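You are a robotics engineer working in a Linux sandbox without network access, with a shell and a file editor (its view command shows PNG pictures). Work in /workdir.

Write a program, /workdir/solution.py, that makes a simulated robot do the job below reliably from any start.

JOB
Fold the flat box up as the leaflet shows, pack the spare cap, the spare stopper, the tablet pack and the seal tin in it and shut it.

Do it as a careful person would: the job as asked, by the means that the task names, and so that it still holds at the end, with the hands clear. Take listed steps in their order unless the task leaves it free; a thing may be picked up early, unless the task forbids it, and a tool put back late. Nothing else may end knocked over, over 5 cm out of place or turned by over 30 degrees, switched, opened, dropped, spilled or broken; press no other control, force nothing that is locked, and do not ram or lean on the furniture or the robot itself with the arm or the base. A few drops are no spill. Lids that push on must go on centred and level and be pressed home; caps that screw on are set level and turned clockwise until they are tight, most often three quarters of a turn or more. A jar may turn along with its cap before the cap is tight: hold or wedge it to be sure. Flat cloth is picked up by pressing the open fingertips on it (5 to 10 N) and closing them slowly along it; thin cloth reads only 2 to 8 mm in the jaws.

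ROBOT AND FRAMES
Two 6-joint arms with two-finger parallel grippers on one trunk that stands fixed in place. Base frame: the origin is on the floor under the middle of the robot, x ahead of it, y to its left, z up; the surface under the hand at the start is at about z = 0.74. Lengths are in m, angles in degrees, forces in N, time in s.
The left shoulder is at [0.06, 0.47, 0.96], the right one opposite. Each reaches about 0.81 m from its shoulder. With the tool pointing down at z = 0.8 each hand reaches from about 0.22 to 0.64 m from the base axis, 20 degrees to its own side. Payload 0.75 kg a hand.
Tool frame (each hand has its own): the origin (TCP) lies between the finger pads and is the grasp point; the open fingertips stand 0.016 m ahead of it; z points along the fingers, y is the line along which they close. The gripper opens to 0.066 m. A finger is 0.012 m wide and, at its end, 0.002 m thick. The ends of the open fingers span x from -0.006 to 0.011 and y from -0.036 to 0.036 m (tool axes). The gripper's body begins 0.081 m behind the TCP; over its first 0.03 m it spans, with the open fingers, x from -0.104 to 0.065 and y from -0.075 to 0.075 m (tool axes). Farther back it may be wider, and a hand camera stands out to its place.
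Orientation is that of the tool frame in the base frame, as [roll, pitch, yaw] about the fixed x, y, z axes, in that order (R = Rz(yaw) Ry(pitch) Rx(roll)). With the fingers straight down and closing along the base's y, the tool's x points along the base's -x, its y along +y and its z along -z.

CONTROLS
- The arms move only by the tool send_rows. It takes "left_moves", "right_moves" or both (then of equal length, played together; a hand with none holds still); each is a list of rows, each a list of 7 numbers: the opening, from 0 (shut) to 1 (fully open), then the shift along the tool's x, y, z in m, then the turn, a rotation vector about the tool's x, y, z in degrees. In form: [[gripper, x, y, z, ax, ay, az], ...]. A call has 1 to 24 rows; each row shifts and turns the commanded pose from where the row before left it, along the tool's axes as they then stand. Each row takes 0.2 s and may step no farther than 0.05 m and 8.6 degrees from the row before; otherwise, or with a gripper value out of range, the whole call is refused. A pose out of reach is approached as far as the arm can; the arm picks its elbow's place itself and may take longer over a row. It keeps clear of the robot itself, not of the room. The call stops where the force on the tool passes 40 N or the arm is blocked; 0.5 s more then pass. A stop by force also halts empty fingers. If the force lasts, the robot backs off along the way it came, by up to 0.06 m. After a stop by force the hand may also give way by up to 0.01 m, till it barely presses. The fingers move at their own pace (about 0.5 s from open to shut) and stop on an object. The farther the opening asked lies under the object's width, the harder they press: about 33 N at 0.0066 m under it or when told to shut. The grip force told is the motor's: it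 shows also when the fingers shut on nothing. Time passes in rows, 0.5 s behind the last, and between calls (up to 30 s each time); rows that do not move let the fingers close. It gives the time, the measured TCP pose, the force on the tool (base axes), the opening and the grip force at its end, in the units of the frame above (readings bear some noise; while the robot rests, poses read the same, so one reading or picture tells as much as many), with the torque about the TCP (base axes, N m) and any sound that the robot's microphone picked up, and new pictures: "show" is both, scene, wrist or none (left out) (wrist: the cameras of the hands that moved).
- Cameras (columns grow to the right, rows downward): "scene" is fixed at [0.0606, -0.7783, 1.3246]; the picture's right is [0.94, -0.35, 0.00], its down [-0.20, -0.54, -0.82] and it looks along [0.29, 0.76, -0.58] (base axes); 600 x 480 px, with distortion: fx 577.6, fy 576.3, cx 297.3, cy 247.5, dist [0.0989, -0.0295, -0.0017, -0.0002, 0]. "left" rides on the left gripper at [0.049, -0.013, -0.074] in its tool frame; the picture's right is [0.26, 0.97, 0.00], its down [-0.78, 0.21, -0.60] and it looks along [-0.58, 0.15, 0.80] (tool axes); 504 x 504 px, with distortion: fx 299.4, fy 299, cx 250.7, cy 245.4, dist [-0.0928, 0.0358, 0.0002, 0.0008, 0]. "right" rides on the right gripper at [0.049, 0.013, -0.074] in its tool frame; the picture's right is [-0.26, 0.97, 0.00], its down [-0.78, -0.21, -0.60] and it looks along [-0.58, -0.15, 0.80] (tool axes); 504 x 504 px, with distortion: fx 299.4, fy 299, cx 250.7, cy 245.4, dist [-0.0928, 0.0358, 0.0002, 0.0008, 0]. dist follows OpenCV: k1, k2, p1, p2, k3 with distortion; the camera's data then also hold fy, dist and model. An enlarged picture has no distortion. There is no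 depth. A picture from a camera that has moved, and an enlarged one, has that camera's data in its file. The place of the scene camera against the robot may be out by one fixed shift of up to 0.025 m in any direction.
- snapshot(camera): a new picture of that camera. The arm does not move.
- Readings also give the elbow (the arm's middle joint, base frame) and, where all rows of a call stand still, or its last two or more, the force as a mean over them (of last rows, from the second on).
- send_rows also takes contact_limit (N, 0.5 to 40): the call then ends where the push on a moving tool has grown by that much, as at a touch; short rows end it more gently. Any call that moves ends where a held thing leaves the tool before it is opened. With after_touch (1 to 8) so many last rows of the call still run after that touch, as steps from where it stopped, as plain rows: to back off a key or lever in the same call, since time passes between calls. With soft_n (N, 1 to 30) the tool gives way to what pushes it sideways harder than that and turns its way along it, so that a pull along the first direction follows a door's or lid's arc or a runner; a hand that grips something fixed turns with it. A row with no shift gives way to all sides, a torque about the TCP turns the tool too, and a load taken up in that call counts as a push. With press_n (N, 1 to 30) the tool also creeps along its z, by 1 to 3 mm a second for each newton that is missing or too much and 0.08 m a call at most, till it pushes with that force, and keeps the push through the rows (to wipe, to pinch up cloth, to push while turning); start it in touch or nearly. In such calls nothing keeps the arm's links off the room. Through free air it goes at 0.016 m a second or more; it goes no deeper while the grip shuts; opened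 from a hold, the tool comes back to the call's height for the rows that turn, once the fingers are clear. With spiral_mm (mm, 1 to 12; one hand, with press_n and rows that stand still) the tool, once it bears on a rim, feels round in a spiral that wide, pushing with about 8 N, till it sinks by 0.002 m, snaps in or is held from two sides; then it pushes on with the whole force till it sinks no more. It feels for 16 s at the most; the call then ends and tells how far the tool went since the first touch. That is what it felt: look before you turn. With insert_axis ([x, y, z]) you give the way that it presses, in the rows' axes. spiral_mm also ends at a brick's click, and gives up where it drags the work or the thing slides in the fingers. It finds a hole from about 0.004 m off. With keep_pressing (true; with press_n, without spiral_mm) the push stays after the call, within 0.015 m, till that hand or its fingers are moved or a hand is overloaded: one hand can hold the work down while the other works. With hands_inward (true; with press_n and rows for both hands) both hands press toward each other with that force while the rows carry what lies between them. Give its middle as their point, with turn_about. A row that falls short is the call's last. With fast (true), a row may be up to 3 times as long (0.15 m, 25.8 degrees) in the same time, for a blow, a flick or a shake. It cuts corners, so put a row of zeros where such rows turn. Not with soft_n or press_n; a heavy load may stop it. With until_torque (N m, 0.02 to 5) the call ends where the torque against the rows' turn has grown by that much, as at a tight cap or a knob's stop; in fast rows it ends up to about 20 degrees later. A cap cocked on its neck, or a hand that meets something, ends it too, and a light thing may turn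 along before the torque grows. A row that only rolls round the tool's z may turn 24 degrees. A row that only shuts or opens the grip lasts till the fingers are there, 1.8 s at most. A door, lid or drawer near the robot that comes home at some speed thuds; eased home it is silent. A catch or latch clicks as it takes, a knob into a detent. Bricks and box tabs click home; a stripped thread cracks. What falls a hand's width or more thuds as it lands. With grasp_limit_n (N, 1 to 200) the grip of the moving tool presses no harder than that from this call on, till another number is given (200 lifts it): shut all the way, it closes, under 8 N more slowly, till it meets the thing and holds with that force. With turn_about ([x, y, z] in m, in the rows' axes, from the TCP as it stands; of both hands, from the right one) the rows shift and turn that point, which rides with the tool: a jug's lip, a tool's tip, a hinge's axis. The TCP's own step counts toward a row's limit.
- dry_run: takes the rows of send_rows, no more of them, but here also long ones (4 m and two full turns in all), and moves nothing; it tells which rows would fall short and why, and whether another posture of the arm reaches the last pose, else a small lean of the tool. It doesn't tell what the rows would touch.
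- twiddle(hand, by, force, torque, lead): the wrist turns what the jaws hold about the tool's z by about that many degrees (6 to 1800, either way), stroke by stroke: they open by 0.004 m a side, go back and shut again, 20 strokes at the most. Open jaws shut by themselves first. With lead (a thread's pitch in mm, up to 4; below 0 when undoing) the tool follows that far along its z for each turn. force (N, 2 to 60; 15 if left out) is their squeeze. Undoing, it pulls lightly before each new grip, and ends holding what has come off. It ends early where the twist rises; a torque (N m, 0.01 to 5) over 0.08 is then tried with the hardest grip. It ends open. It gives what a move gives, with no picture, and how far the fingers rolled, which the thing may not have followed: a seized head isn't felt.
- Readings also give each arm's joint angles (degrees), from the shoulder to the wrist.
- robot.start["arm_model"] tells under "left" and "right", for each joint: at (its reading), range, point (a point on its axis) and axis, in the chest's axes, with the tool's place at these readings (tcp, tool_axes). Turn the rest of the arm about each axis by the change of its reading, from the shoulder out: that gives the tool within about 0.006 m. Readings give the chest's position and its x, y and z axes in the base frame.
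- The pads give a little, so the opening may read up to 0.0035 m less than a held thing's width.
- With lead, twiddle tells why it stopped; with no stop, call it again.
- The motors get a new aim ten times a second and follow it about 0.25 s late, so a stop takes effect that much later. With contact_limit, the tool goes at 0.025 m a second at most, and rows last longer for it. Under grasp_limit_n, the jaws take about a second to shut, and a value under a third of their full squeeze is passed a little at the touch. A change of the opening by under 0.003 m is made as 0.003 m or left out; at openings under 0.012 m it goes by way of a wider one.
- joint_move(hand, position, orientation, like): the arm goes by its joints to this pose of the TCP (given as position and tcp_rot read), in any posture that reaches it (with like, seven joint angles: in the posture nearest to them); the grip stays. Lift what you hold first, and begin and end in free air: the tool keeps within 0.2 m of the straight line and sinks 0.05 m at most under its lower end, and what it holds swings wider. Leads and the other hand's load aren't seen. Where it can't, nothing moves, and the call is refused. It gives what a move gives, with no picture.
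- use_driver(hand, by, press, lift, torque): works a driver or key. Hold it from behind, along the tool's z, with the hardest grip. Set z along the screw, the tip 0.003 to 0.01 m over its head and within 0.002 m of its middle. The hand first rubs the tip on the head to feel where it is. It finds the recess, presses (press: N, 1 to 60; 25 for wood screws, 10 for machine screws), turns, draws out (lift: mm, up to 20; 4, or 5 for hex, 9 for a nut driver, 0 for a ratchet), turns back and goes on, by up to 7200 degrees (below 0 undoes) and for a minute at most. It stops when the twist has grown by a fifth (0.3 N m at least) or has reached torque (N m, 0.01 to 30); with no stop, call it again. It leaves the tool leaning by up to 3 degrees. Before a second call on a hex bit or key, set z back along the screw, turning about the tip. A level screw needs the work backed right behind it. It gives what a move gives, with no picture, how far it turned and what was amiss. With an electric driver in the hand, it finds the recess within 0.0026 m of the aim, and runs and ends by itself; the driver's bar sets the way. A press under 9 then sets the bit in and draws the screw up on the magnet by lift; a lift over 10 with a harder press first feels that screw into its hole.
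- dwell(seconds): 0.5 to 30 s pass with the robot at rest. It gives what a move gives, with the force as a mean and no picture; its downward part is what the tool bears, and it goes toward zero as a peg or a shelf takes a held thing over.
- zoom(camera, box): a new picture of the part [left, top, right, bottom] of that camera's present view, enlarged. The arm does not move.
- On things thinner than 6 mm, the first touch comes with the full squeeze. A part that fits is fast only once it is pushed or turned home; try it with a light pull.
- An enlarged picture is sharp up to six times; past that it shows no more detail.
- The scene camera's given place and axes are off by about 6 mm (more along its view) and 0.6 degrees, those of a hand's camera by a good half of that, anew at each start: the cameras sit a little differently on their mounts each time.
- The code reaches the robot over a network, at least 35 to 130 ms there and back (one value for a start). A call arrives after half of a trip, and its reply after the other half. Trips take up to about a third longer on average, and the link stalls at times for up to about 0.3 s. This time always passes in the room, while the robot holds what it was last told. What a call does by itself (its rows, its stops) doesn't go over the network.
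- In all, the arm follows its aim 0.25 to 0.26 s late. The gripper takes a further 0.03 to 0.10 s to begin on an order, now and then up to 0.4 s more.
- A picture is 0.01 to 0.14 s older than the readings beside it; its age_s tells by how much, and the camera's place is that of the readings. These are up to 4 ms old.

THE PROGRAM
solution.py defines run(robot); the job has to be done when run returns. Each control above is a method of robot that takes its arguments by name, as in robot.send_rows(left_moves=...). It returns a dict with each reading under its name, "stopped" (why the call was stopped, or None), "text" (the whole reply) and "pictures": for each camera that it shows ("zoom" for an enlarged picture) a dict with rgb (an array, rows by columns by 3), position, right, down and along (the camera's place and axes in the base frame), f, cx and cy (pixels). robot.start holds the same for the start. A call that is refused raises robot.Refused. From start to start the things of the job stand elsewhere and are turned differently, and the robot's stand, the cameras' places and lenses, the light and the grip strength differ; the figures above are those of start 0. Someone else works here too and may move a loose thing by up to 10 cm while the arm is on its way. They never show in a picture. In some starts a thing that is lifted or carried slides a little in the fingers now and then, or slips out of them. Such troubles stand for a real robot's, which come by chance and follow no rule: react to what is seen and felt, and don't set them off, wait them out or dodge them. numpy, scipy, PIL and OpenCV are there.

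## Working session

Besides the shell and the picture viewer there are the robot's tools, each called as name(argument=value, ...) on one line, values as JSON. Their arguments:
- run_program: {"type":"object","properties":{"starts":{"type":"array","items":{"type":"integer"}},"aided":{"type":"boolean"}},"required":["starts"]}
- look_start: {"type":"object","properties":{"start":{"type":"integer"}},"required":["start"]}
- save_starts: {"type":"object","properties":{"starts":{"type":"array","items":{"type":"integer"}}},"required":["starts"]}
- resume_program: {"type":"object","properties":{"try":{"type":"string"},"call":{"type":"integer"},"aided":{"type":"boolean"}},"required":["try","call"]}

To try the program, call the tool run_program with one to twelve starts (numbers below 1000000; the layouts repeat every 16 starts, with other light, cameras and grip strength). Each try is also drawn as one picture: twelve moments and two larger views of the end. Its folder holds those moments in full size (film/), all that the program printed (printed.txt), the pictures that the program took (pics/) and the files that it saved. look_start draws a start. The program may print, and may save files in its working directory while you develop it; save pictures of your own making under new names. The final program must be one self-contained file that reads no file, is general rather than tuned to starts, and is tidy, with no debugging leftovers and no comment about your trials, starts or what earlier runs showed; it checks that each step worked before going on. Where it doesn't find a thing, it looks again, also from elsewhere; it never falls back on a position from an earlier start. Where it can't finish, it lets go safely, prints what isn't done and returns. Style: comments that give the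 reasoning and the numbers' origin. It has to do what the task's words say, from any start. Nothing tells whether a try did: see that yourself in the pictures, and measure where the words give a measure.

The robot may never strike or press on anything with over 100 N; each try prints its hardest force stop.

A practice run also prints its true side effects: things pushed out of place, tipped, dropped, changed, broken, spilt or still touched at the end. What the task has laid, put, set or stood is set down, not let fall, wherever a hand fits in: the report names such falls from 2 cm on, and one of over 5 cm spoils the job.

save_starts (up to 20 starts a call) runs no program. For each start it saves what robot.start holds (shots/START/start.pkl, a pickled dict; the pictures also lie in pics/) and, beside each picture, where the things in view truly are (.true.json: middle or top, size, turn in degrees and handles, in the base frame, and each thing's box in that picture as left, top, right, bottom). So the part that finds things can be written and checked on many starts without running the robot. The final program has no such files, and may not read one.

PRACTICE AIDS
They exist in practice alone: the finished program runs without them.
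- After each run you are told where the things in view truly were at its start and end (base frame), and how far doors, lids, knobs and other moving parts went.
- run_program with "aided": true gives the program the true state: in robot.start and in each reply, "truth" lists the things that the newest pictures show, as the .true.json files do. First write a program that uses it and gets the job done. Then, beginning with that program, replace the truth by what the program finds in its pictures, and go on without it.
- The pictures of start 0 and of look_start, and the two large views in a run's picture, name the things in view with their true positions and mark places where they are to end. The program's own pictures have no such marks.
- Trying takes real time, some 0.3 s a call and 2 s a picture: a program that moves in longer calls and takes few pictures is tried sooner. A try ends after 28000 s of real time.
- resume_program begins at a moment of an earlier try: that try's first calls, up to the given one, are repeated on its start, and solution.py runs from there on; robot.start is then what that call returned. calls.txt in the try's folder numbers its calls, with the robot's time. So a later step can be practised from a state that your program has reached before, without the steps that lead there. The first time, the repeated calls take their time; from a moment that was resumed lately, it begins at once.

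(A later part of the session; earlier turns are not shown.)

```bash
    def __init__(self, box, hand, panel, along, lean_out=8, lean_side=20, roll=1, g=SPAN):
        self.crease, self.g, self.first = Crease(box, hand, panel, along), g, max(box.angles[panel], 0)
        self.R, self.outer = self.crease.hand(lean_out, lean_side, roll)
        self.rest = 5 * np.sin(rad(lean_side))

    def tip(self, out, up, push=(0, 0, 0)):
        return Pose(self.crease.at(out, up + self.rest), self.R, self.g, (0, self.outer * self.g / 2, TIP), push)

    def pose(self, angle):
        """The fingertip hangs a little below the edge; the crease takes about 5 N there, and at first the finger
        also has to press inward, so that the edge does not slide off it."""
        c, a = self.crease, rad(angle)
        push = c.turn(angle) @ (5 * c.up - np.interp(angle, (30, 65), (6, 0)) * c.out)
        under = np.interp(angle, (30, 90), (np.clip(c.width * np.sin(rad(self.first)) - 4, 6, 12), 11))
        if angle < 90:
            return self.tip(c.width * np.cos(a) + 1, max(c.width * np.sin(a) - under, -3), push)
        return self.tip((c.width - under) * np.cos(a) + 1.5 * np.sin(a), (c.width - under) * np.sin(a) - 1.5 * np.cos(a), push)


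class Folder(Worker):
    def against(self, hand, poses, pace, share=0.7, **options):
        """Moves one hand while the other, which pins the box, leans against its push."""
        held = self.arms[other(hand)].goal
        self.go(pace, **{hand: poses, other(hand): [held.but(push=held.push * UP - share * p.push * LEVEL) for p in poses]}, **options)

    def pinch_up(self, hand, pinch, peak=30):
        arm, c, pose = self.arms[hand], pinch.crease, pinch.pose

        def heights():
            return np.array([arm.point((0, s * pinch.outer * arm.width / 2, TIP))[2] for s in (-1, 1)])

        self.hover(hand, pose(2, up=80, press=0))
        self.move(hand, pose(2, up=12, press=0), 20, free=True)
        # Both tips have to bear, which they do only within a degree of tilt; so each is first touched down alone.
        self.move(hand, [pose(2, press=0), pose(2)], 5)
        floor = heights()
        self.move(hand, pose(-7, share=1, up=4.5, press=22), 3)
        floor[1] = heights()[1]
        level = deg((floor[1] - floor[0]) / SPAN)
        for _ in range(4):
            self.move(hand, pose(level, share=0.2), 2)
            off = heights() - floor
            if off[0] < 0.25 and off[1] < 0.6:
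                break
            level -= deg((off[1] - off[0] - 0.2) / SPAN)
        self.move(hand, pose(level, 53, 0.1, apart=61), 50, grasp_limit_n=14)
        self.note(("squeezed", round(level, 1), _, floor - TABLE, self.reading[hand + "_finger_force"]))
        inside = arm.width - c.width
        pinch.foot = pinch.foot + c.out * ((arm.point((0, -pinch.outer * arm.width / 2, TIP)) - pinch.foot) @ c.out)

        def bent(angle, under, **more):
            reach = vec(inside + c.width * np.cos(rad(angle)), c.width * np.sin(rad(angle)))
            return pose(level + deg(np.arctan2(reach[1], reach[0])), min(norm(reach) - under, SPAN), apart=norm(reach), **more)

        # The edge holds by friction up to about a degree for each newton of squeeze; the inner tip would slide
        # under so hard a squeeze, were the hand not shoved against it.
        self.move(hand, [bent(3, 10, shove=3.5), bent(7, 10, shove=7)], 50)
        self.move(hand, [bent(a, 13, shove=7) for a in np.arange(8, peak + 1, 1.75)], 50, rest=5, grasp_limit_n=21)
        self.note(("peak", self.reading[hand + "_finger_force"]))
        self.move(hand, [bent(peak - 8, 8, press=22), bent(peak - 20, 0, press=14), bent(peak - 24, -7, press=8)], 4)
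        clear = bent(peak - 24, -9, press=0)
        self.move(hand, [clear.but(4 * UP), clear.but(70 * UP + 5 * c.out)], 15)

    def push_over(self, hand, push, top):
        first, c = push.first, push.crease
        start = push.pose(first)
        self.hover(hand, start.slack(8 * c.out + 80 * UP))
        self.move(hand, start.slack(8 * c.out + 4 * UP), 15, free=True)
        self.against(hand, [start.slack(), start.but(push=-7 * c.out if first < 30 else start.push)], 5)
        self.note("edge")
        self.against(hand, [push.pose(a) for a in np.linspace(first, top, int((top - first) / 12) + 2)], 4.5)
        self.wait(HOLD)
        self.note("held")
        self.against(hand, [push.pose(a).slack() for a in np.linspace(top, KEPT * top - 14, 5)], 8)
        self.lift_clear(hand)

    def raise_panel(self, hand, panel, along, goal, spare, pin, lean=0, **how):
        """Brings a panel from flat to `goal` degrees, or up to `spare` less."""
        top = goal / KEPT
        u, v = self.box.local(Crease(self.box, hand, panel, along).origin)[:2]

        def keys(box):
            pinch, push = Pinch(box, hand, panel, along, lean), Push(box, hand, panel, along, **how)
            starting = [pinch.pose(0, share=1), pinch.pose(0, up=80), pinch.pose(18, apart=55)] if box.angles[panel] < 5 else []
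            return [(hand, p) for p in starting + [push.pose(push.first).but(8 * push.crease.out), push.pose(top)]] + [
                (other(hand), self.holder(box, other(hand), *pin))]

        def act():
            self.arrange(keys)
            if self.box.angles[panel] < 5:
                self.pinch_up(hand, Pinch(self.box, hand, panel, along, lean))
                self.box = self.box.bent({panel: 11})
            else:
                self.pin(other(hand), self.holder(self.box, other(hand), *pin))
                self.push_over(hand, Push(self.box, hand, panel, along, **how), top)
                self.lift_clear(other(hand))
                self.box = self.box.bent({panel: goal})

        self.until(lambda: self.box.angles[panel] > goal - spare, act, lambda: self.look(u, v, [panel]), 7)

    def peg(self, box, ear, angle, off=9.5, push=0):
        """The shut fingers behind an ear at this angle, 36 mm from its crease and near its upper edge."""
        hand = HANDS[ear[0] == "back ear"]
        side, c = self.arms[hand].side, Crease(box, hand, ear, ear[1] * 127)
        z = -(UP + np.tan(rad(15 if side > 0 else 20)) * unit(box.way(-0.3, side)))
        T = c.turn(angle)
        return Pose(c.origin + T @ (36 * c.out - off * c.up), tool(z, np.cross(z, box.way(0, side))), 0, (0, 0, TIP - 12), push * T @ c.up)

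    def base_pin(self, box, hand):
        return self.holder(box, hand, 0, 5, 32, 12) if hand == "left" else self.holder(box, hand, 0, -30)

    def tray_keys(self, box):
        keys = [(h, self.base_pin(box, h)) for h in HANDS]
        for hand, name in zip(HANDS, ("front ear", "back ear")):
            keys += [(hand, self.peg(box, (name, s), a, 20).but(up * UP)) for s in (NEAR, FAR) for a, up in ((0, 55), (0, 0), (145, 0))]
        return keys + self.front_keys(box)

    def fold_ear(self, ear, top=146):
        """The shut fingers sweep round the ear's crease like a peg."""
        hand = HANDS[ear[0] == "back ear"]
        self.arrange(self.tray_keys)
        first, peg = self.box.angles[ear], lambda *a, **k: self.peg(self.box, ear, *a, **k)
        self.pin(other(hand), self.base_pin(self.box, other(hand)), 18)
        self.hover(hand, peg(first, 20).but(55 * UP))
        self.move(hand, peg(first, 20), 15, free=True)
        self.move(hand, [peg(a, push=1.5) for a in np.linspace(first, top, 11)], 7)
        self.wait(HOLD)
        self.note("held")
        self.move(hand, [peg(a) for a in np.linspace(top, KEPT * top - 15, 5)], 10)
        self.lift_clear(*HANDS)
        self.box = self.box.bent({ear: KEPT * top})

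    def on_inner(self, box, angles, g, lean, force=0, radius=33, off=1.5, finger=-1):
        """A left fingertip on the inner wall's outer face, for these angles of front wall, wall top and inner wall."""
        box = box.bent(zip(FRONT, angles))
        R = tool(-box.way(0, np.tan(rad(lean)), 1), box.way(0, 1))
        return Pose(box.at(38, 124 + radius, CARD / 2 - off, "inner"), R, g, (0, finger * g / 2 - 1, TIP), box.way(0, 0, force, "inner"))

    def clamp(self, box, g, up, press=0):
        """The right hand's inner fingertip on the base at the foot of the near side, the other finger outside it."""
        c = Crease(box, "right", ("side", NEAR), -12)
        R, outer = c.hand(-3, 20, 1)
        return Pose(c.at(-4.5, up + 3.2), R, g, (0, -outer * g / 2, TIP), -press * UP, press == 0)

    def on_top(self, box):
        """The shut right hand on the wall top, leaning away from the left one."""
        z = -box.way(-0.62, -0.3, 1)
        pose = Pose(box.at(-60, 69, 49), tool(z, np.cross(z, box.way(0, 1))), 0)
        return min((pose, pose.but(R=flipped(pose.R))), key=lambda p: abs(self.arms["right"].solve(p)[5]))

    def front_keys(self, box):
        pinch = Pinch(box.bent(dict.fromkeys(FRONT, 0)), "left", "inner", 0)
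        left = [pinch.pose(0), pinch.pose(18), self.on_inner(box, (0, 0, 0), 36, 48, radius=50, finger=1),
                self.on_inner(box, (89, 75, 20), 36, 30, finger=1), self.on_inner(box, (90, 92, 60), 30, 0)]
        return [("left", p) for p in left] + [("right", self.clamp(box, 44, 0)), ("right", self.on_top(box))]

    def clamp_side(self):
        """Pins the box and holds the near side upright, so that its ear stops the front wall at 90 degrees."""
        tip, inward = lambda *a: self.clamp(self.box, *a), self.box.way(1, 0)
        self.hover("right", tip(44, 90).but(8 * inward))
        self.move("right", [tip(44, 45).but(8 * inward), tip(44, 8).but(2 * inward)], 15, free=True)
        self.move("right", [tip(44, 0), tip(44, 0, 20)], 6)
        self.move("right", [tip(g, 0, 20) for g in (36, 28, 20, 12, 4, 0)], 8, grasp_limit_n=20)
        self.note("clamped")

    def roll_front(self):
        """The outer finger slides under the inner wall, raises the front wall and bends the wall top over."""
        outer = lambda angles, lean, force=0, **more: self.on_inner(self.box, angles, 36, lean, force, finger=1, **more)
        start = outer((0, 0, 0), 48, radius=51)
        self.hover("left", start.but(80 * UP))
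        self.move("left", start.but(12 * UP), free=True)
        self.move("left", [start.but(UP), outer((0, 0, 0), 48, radius=34).but(UP)], 5)
        self.note("under")
        # The angles are those in which the three creases yield under a push on the inner wall.
        self.against("left", [outer(*step) for step in (
            ((3, 14, 8), 48, 2), ((12, 20, 12), 48, 3), ((25, 22, 13), 45, 3), ((40, 22, 13), 40, 3), ((55, 22, 13), 35, 3),
            ((70, 22, 13), 30, 3), ((88, 24, 14), 30, 4), ((89, 40, 17), 30, 6), ((89, 55, 18), 30, 6), ((89, 75, 20), 30, 6))], 6, 0.5)
        self.wait(2)
        self.note("rolled")
        self.against("left", [outer(angles, 30) for angles in ((85, 60, 15), (65, 48, 10), (45, 38, 6))], 10)
        self.move("left", self.arms["left"].goal.but(self.box.way(0, 15, 30)))
        self.box = self.box.bent(zip(FRONT, (52, 43, 10)))

    def tuck_front(self):
        """The fingers straddle the front wall and draw the inner wall down against it; the right hand presses the
        wall top, so that the tabs drop into their slots when the fingers open."""
        first, inner = [self.box.angles[k] for k in FRONT], lambda *a, **k: self.on_inner(self.box, *a, **k)
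        self.hover("left", inner(first, 36, 25, off=15).but(40 * UP))
        self.move("left", inner(first, 36, 25, off=10), 15, free=True)
        self.against("left", [inner(*step) for step in (
            (first, 36, 25, 0), (np.maximum(first, (70, 55, 13)), 40, 20, 3), (np.maximum(first, (88, 65, 17)), 45, 15, 5),
            (np.maximum(first, (89, 75, 20)), 45, 10, 6), (np.maximum(first, (89, 92, 28)), 44, 6, 7))], 5, 0.5, grasp_limit_n=12)
        self.note("hooked")
        for angles, g in (((89, 92, 45), 37), ((90, 92, 60), 30)):
            self.against("left", [inner(angles, g, 0).but(push=self.box.way(0, 4, -8), lead=False)], 4, 0.6)
            self.note(angles)
        pinch = Pose(self.box.at(38, 70.5, 17), self.arms["left"].goal.R, 0, push=-4 * UP, lead=False)
        self.against("left", [pinch.but(g=22), pinch], 50, grasp_limit_n=20)
        self.note("pinched")
        held = self.arms["right"].goal.slack(g=44)
        self.move("right", held, 10)
        self.move("right", held.but(self.box.way(10, 0, 60)), 15)
        self.box = self.box.bent(zip(FRONT, (89, 85, 95)))
        press = self.on_top(self.box)
        self.hover("right", press.but(self.box.way(-60, -60, 60)))
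        self.move("right", press.but(20 * UP), 20, free=True)
        self.move("right", [press, press.but(push=-24 * UP, lead=False)], 6)
        self.note("pressed")
        self.move("left", pinch.slack(g=30), 50, rest=2)
        self.note("opened")
        self.move("right", press.but(30 * UP), 10)
        self.lift_clear(*HANDS)

    def fold_front(self):
        self.arrange(self.front_keys)
        front, top, inner = (self.box.angles[k] for k in FRONT)
        if front < 25 and self.box.at(0, 165, 0, "inner")[2] < TABLE + 4:
            self.pinch_up("left", Pinch(self.box, "left", "inner", 0))
            self.box = self.box.bent({"top": 10, "inner": 6})
            return
        self.clamp_side()
        if front + top < 60:
            self.roll_front()
            self.look(0, 100, FRONT, ["left"])
        self.tuck_front()

    def on_flap_edge(self, box, back, g, up=0):
        box = box.bent({"back": 0.8 * back, "lid": 0.25 * back})
        R = tool(box.way(0, 1, -0.15, "flap"), box.way(0, 0, 1, "flap"))
        return Pose(box.at(0, -277 - up, CARD / 2, "flap"), R, g)

    def lift_lid(self, top=40):
        """The right hand takes the flap and lifts the lid till it stays off the table."""
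        grip = lambda *a: self.on_flap_edge(self.box, *a)
        self.hover("right", grip(0, 30, 70))
        self.move("right", grip(0, 30), 15, free=True)
        self.grip("right", 0, 15)
        self.move("right", [grip(a, 0) for a in np.linspace(0, top, 7)], 10)
        self.wait(3)
        self.note("lifted")
        self.move("right", [grip(a, 0) for a in np.linspace(top, 0.4 * top, 4)], 10)
        self.move("right", [grip(0.4 * top, 30), grip(0.4 * top, 30, 45)], 15)
        self.box = self.box.bent({"back": 11, "lid": 1})

    def under_lid(self, box, back, lid, under=14, off=0):
        """The pad of the right hand's rear finger on the lid's outer face, at its end."""
        box = box.bent({"back": back, "lid": lid})
        R = tool(-box.way(0, -np.tan(rad(40)), 1), box.way(0, 1))
        way = R[:, 2] if R[:, 2] @ box.way(0, 0, -1, "lid") > 0 else box.way(0, 1, 0, "lid")
        return Pose(box.at(0, -255, -off, "lid") + under * way, R, SPAN, (0, -SPAN / 2, TIP))

    def raise_back(self):
        self.pin("left", self.holder(self.box, "left", 0, -5, 28), 14)
        if self.box.at(0, -255, 0, "lid")[2] < TABLE + 20:
            self.lift_lid()
        else:
            back, lid = self.box.angles["back"], self.box.angles["lid"]
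            start = self.under_lid(self.box, back, lid, 10, 8)
            self.hover("right", start.but(self.box.way(0, -45, 70)))
            self.move("right", [start.but(self.box.way(0, -20, 10)), start], 15, free=True)
            self.move("right", [self.under_lid(self.box, a, 12) for a in np.linspace(back, 92, 13)], 12)
            self.wait(HOLD)
            self.note("held")
            self.move("right", [self.under_lid(self.box, a, 4) for a in np.linspace(90, 45, 7)], 20)
            self.move("right", self.arms["right"].goal.but(self.box.way(0, -50, 30)))
            self.box = self.box.bent({"back": 44, "lid": 2})
        self.lift_clear("left")
E
sed -i 's/^HINGES = list(CREASES)/HINGES = list(CREASES)\nFRONT = ("front", "top", "inner")/' b_box.py
cat > g_job.py <<'E'


# --------------------------------------------------------------------------------------------------
# The job
# --------------------------------------------------------------------------------------------------
class Job(Folder):
    def until(self, done, act, check, tries):
        """Acts and checks till the step is done; a stop or a slip only costs a try."""
        for _ in range(tries):
            if done():
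                return
            try:
                self.begin()
                act()
            except Trouble as trouble:
                self.note(("trouble", str(trouble)[:150]))
                self.let_go()
            check()
        if not done():
            raise Trouble("it did not work in several tries")

    def begin(self):
        pass

    def let_go(self):
        """Takes all pushes off, opens the fingers a little and backs both hands up."""
        for hand, arm in self.arms.items():
            arm.settle()
            g = min(arm.width + 12, SPAN)
            try:
                self.move(hand, arm.goal.but(g=g), 50, rest=2)
                self.lift_clear(hand, height=120)
            except Trouble:
                continue

    def clear_table(self):
        for item in sorted(self.items, key=lambda i: (i.place[1] < 0, -abs(i.place[1]))):
            self.until(lambda: not self.in_the_way(item), lambda: self.park(item), lambda: self.check_on(item), 4)
        self.look()

    def check_on(self, item):
        hand = HANDS[int(item.place[1] < 0)]
        item.update(self.from_above(hand, item.place, 300), 200) or self.hunt(item)

    def sides(self):
        # The far one comes first: upright it takes less room, so the box can then lie farther from the robot.
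        for s in (FAR, NEAR):
            self.raise_panel("left", ("side", s), 30, 77, 12, (0, -30))

    def ears(self):
        for name, s in product(("front ear", "back ear"), (NEAR, FAR)):
            ear = (name, s)
            self.until(lambda: self.box.angles[ear] > 68, lambda: self.fold_ear(ear),
                       lambda: self.look(70 * s, 80 if name == "front ear" else -80, [ear]), 3)

    def latched(self):
        front, top, inner = (self.box.angles[k] for k in FRONT)
        return front > 82 and top + inner > 165

    def front(self):
        self.until(self.latched, self.fold_front, lambda: self.look(0, 90, FRONT), 7)

    def wings(self):
        for s in (FAR, NEAR):
            self.raise_panel("right", ("wing", s), -198, 98, 9, (-10 * s, -140, 28), lean=8 * (s == FAR))

    def flap(self):
        self.raise_panel("right", "flap", 0, 63, 12, (0, -168), lean_out=20, lean_side=0, roll=-1, g=36)

    def back(self):
        self.until(lambda: self.box.angles["back"] > 35, self.raise_back, lambda: self.look(0, -120, ["back", "lid"]), 5)

    STEPS = ("survey", "clear_table", "sides", "ears", "front", "wings", "flap", "back")
E
cd ../dev && cat > dev3.py <<'E'
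import sys,base64,time
FAKE=False; AID=True
def short(k): return k if isinstance(k,str) else k[0].replace(' ear','E')+'NxF'[k[1]+1]
class Dev(Job):
    off=None; shown={}; looks=[]
    def tbox(s):
        "true box in the calibrated frame"
        s.tb=b=true_box(s.robot.rec[-1],getattr(s,'tb',None))
        if s.off is None: return b
        return Box(s.off[0]+rot_z(rad(s.off[2]))@(b.centre-s.off[1]),b.yaw+s.off[2],b.angles)
    def take(s,r):
        super().take(r)
        if 'truth' in r: s.tbox()
    def note(s,t):
        if isinstance(t,Calibration):
            if 'truth' in s.robot.start: T=true_box(s.robot.start); s.off=(s.box.centre,T.centre,s.box.yaw-T.yaw)
            E=t.misfit(t.state,t.sightings)
            return log(s.robot.n,'cal',len(E),'chi',max(norm(x[4]@e) for x,e in zip(t.sightings,E)).round(1),'blank',s.box.centre[:2],round(s.box.yaw,1),'front',s.table.front,'back',s.far_limit([-300,-150,0,150,300]),[(i.name[-3:],i.place[:2].round().tolist()) for i in s.items])
        if FAKE: return log('   ',t) if t[0] in('arrange','trouble') else 0
        if 'truth' not in s.robot.start: return log(s.robot.n,t)
        b=s.tbox(); a=b.angles; new={k:v for k,v in a.items() if abs(v-s.shown.get(k,0))>=1.5}; s.shown={**s.shown,**new}
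        f=lambda v:','.join(f'{x:.0f}' for x in v); W=s.box.frame()[0].T; d=s.box.local(b.centre)
        log(s.robot.n,t,'|',' '.join(f"{short(k)}={v:.0f}" for k,v in new.items()),f'| d {f(d[:2])} {b.yaw-s.box.yaw:.0f}',*(['tilt',t] if (t:=truth(s.robot.rec[-1]).get('flat box',{}).get('tilt')) else []),'|',
            ' '.join(f"{h[0]} {f(s.box.local(k.point()))} e {f(W@(k.point()-k.goal.p))} F {f(W@k.force)} w{k.width:.0f}" for h,k in s.arms.items() if k.point()[2]<TABLE+150))
    def locate(s,pictures,doubts):
        if FAKE: return s.box
        guess=s.box; T=s.tbox() if 'truth' in s.robot.start else None
        box=locate(pictures,T if AID else guess,doubts)
        pk=lambda b:b and (b.centre,b.yaw,b.angles)
        s.looks.append(dict(n=s.robot.n,call=len(s.robot.rec)-1,guess=pk(guess),true=pk(T),box=pk(box),doubts=list(doubts),errors={h:a.errors for h,a in s.arms.items()})); pickle.dump(s.looks,open('looks.pkl','wb'))
        log(s.robot.n,'LOOK',box.centre[:2],round(box.yaw,1),' '.join(f'{short(k)}={box.angles[k]:.0f}'+(f'({T.angles[k]:.0f})' if T and abs(T.angles[k]-box.angles[k])>2 else '') for k in HINGES if k in doubts or T and abs(T.angles[k]-box.angles[k])>3),
            *(['POSE OFF',(box.centre-T.centre)[:2],round(box.yaw-T.yaw,1)] if T and (norm(box.centre-T.centre)>3 or abs(box.yaw-T.yaw)>1.5) else []))
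        return box
    def mark(s,name):
        if FAKE: return
        st=dict(arms={h:{**vars(a),'goal':vars(a.goal)} for h,a in s.arms.items()},box=(s.box.centre,s.box.yaw,s.box.angles),off=s.off,
                table={**vars(s.table),'free':np.packbits(s.table.free)},items=[(i.place,i.yaw) for i in s.items],tb=(s.tb.centre,s.tb.yaw,s.tb.angles) if hasattr(s,'tb') else None)
        pickle.dump((s.robot.n,st),open(f'mark_{name}.pkl','wb')); log('MARK',name,s.robot.n)
    def restore(s,blob):
        s.robot.n,st=pickle.loads(blob)
        for h,a in st['arms'].items(): vars(s.arms[h]).update(a); s.arms[h].goal=Pose(**a['goal'])
        s.box=Box(*st['box']); s.off=st['off']; s.table=Table.__new__(Table); vars(s.table).update(st['table']); s.table.free=np.unpackbits(s.table.free).reshape(GRID.shape[:2]); s.far_limit=s.table.far_limit
        if st['tb']: s.tb=Box(*st['tb'])
        for i,(p,y) in zip(s.items,st['items']): i.place,i.yaw=p,y
    def steps(s,first='survey',last=None):
        if STATE: s.restore(base64.b64decode(STATE))
        L=list(s.STEPS)
        for name in L[L.index(first):L.index(last or L[-1])+1]:
            log('==',name); getattr(s,name)(); s.mark(name)
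E
sed -i 's#dev/dbg2.py >#dev/dbg2.py dev/dev3.py >#' mk.sh
echo "def main(robot): Dev(robot).steps('survey','clear_table')" > x_a.py; ./mk.sh x_a.py
cat > t_map.py <<'E'
from data import *
ims=[]
for st in (0,1,3,7,9,10,11,13):
    rec=load(f'049_start{st}'); _,err,c,yaw=pickle.load(open(f'cal_{st}.pkl','rb')); box=Box(c,yaw); T=true_box(rec[0]); arms={h:Arm(h,rec[0]) for h in HANDS}; pics=[]; things={}
    for r in rec:
        things.update(truth(r))
        for h in HANDS:
            if h in r['pics']: arms[h].errors=err[h]; arms[h].read(r); pics.append(Picture(arms[h],shot(r,h)))
    t=Table(pics,box); im=np.dstack([t.free*120]*3); im[((t.back-CORNER[0])/CELL).astype(int).clip(0,239),np.arange(440)]=(0,0,255); im[int((t.front-CORNER[0])/CELL)]=(0,255,0); ims.append(im[::-1,::-1]); s=''
    for it in items():
        P=box.centre+rot_z(rad(box.yaw-T.yaw))@(vec(*things[it.name]['centre'])*1000-T.centre); F=[f for p in pics for f in it.find(p)]
        s+=f' | {it.name[-3:]} n{len(F)}'
        if F:
            b=min(F,key=lambda f:f[0]); s+=f' fit {b[0]:.2f} err {(b[1]-P)[:2]} worst {max(norm((f[1]-P)[:2]) for f in F):.0f}'+('' if it.round else f" yaw {(b[2]-things[it.name]['yaw']+90)%180-90}")
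    print(st,t.front,s)
sheet(ims,4,240)
E
python3 t_map.py
```

```text
0 168.0  | ack n4 fit 0.06 err [-2.  -1.1] worst 3 yaw -3.0 | tin n2 fit 0.17 err [-1.9 -0.6] worst 2 | cap n5 fit 0.07 err [2.2 3.1] worst 5 | per n3 fit 0.11 err [ 62.7 396.4] worst 401
1 228.0  | ack n7 fit 0.06 err [ 4.3 -1.5] worst 11 yaw 3.0 | tin n8 fit 0.18 err [4.  0.1] worst 6 | cap n4 fit 0.06 err [-0.1  3.1] worst 4 | per n0
3 267.0  | ack n9 fit 0.07 err [-1.  -1.5] worst 6 yaw 0.0 | tin n7 fit 0.18 err [-0.6 -1.1] worst 2 | cap n6 fit 0.07 err [1.5 1.5] worst 3 | per n3 fit 0.19 err [ 0.4 -6.7] worst 7
7 153.0  | ack n9 fit 0.04 err [-0.4 -0.6] worst 7 yaw -2.0 | tin n5 fit 0.20 err [-1.1 -0.3] worst 2 | cap n4 fit 0.09 err [ 3.4 -0.1] worst 8 | per n1 fit 0.32 err [3.4 0.5] worst 3
9 174.0  | ack n7 fit 0.05 err [ 1.2 -0.6] worst 3 yaw 0.0 | tin n1 fit 0.20 err [ 0.2 -0.3] worst 0 | cap n9 fit 0.05 err [1.6 0.6] worst 9 | per n1 fit 0.28 err [1.  0.3] worst 1
10 321.0  | ack n9 fit 0.04 err [ 1.3 -0.9] worst 13 yaw 1.0 | tin n3 fit 0.31 err [1.2 0.7] worst 1 | cap n8 fit 0.05 err [-1.4 -1.4] worst 6 | per n3 fit 0.21 err [-2.9 -3.5] worst 6
11 174.0  | ack n2 fit 0.08 err [ 1.7 -1.2] worst 9 yaw -2.0 | tin n2 fit 0.26 err [2.4 2.1] worst 3 | cap n6 fit 0.04 err [0.8 0.2] worst 3 | per n2 fit 0.30 err [0.9 0.6] worst 1
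13 174.0  | ack n7 fit 0.06 err [ 2.3 -0.8] worst 5 yaw 0.0 | tin n5 fit 0.17 err [1.1 1.2] worst 3 | cap n8 fit 0.06 err [-1.7 -0.2] worst 4 | per n2 fit 0.28 err [0.2 1.2] worst 4
```

View /tmp/m.png

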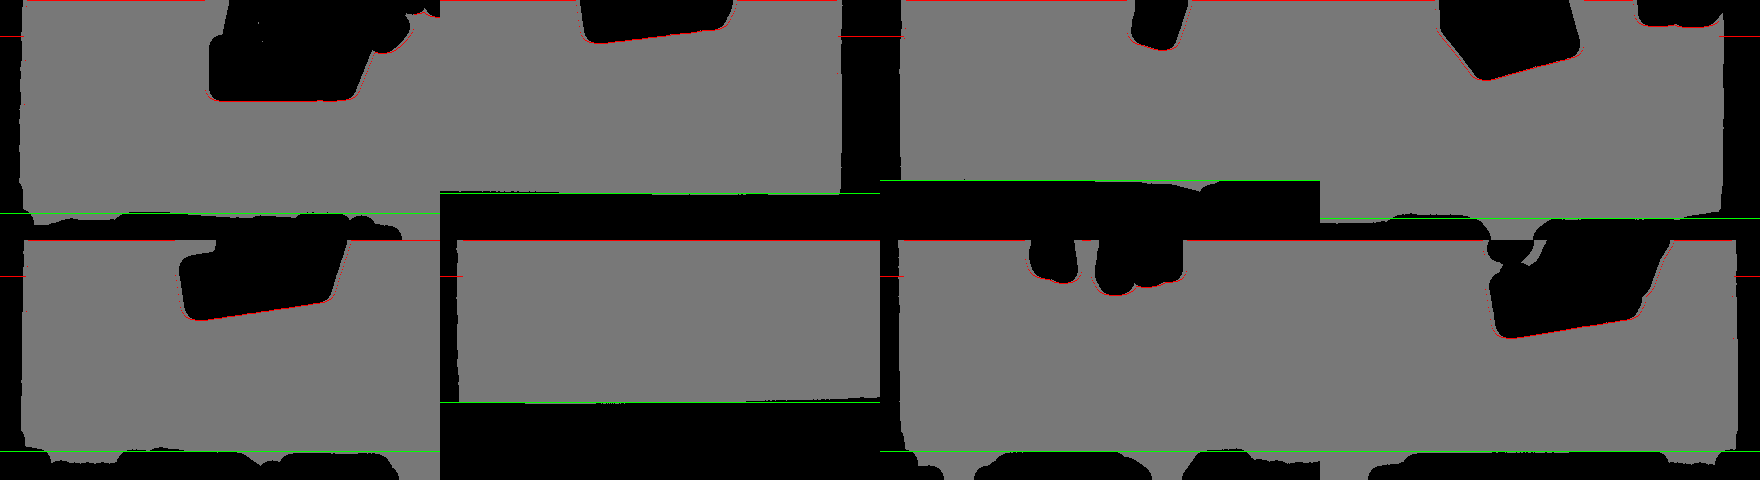

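```bash
cd /workdir; ls; wc -l src/*.py dev/*.py
```

```text
dev
pics
runs
shots
solution.py
src
start0
   237 src/a_core.py
   160 src/b_box.py
   162 src/c_move.py
   287 src/d_see.py
   256 src/e_work.py
   325 src/f_fold.py
    73 src/g_job.py
    47 dev/box.py
    55 dev/check.py
   287 dev/core.py
   287 dev/core_v1.py
    22 dev/data.py
    30 dev/dbg.py
    46 dev/dbg2.py
    49 dev/dev3.py
    39 dev/errfit.py
    42 dev/errfit2.py
    24 dev/errfit3.py
     6 dev/exp.py
    64 dev/exphead.py
    11 dev/fake.py
    16 dev/fake2.py
    70 dev/flat.py
   436 dev/fold.py
   436 dev/fold_v1.py
    20 dev/geo0.py
    21 dev/ident.py
    22 dev/ident2.py
    21 dev/ident3.py
    15 dev/kin.py
    97 dev/lib0.py
    10 dev/mont.py
    18 dev/overview.py
    16 dev/plan_view.py
     7 dev/planv.py
    19 dev/plot.py
    14 dev/rect.py
    28 dev/stiff.py
     8 dev/t1.py
    16 dev/t_bias.py
    20 dev/t_bias2.py
    27 dev/t_bias3.py
    17 dev/t_cal.py
    23 dev/t_col.py
    16 dev/t_map.py
    12 dev/t_tip.py
     1 dev/x_a.py
    22 dev/x_cal.py
  3937 total
```

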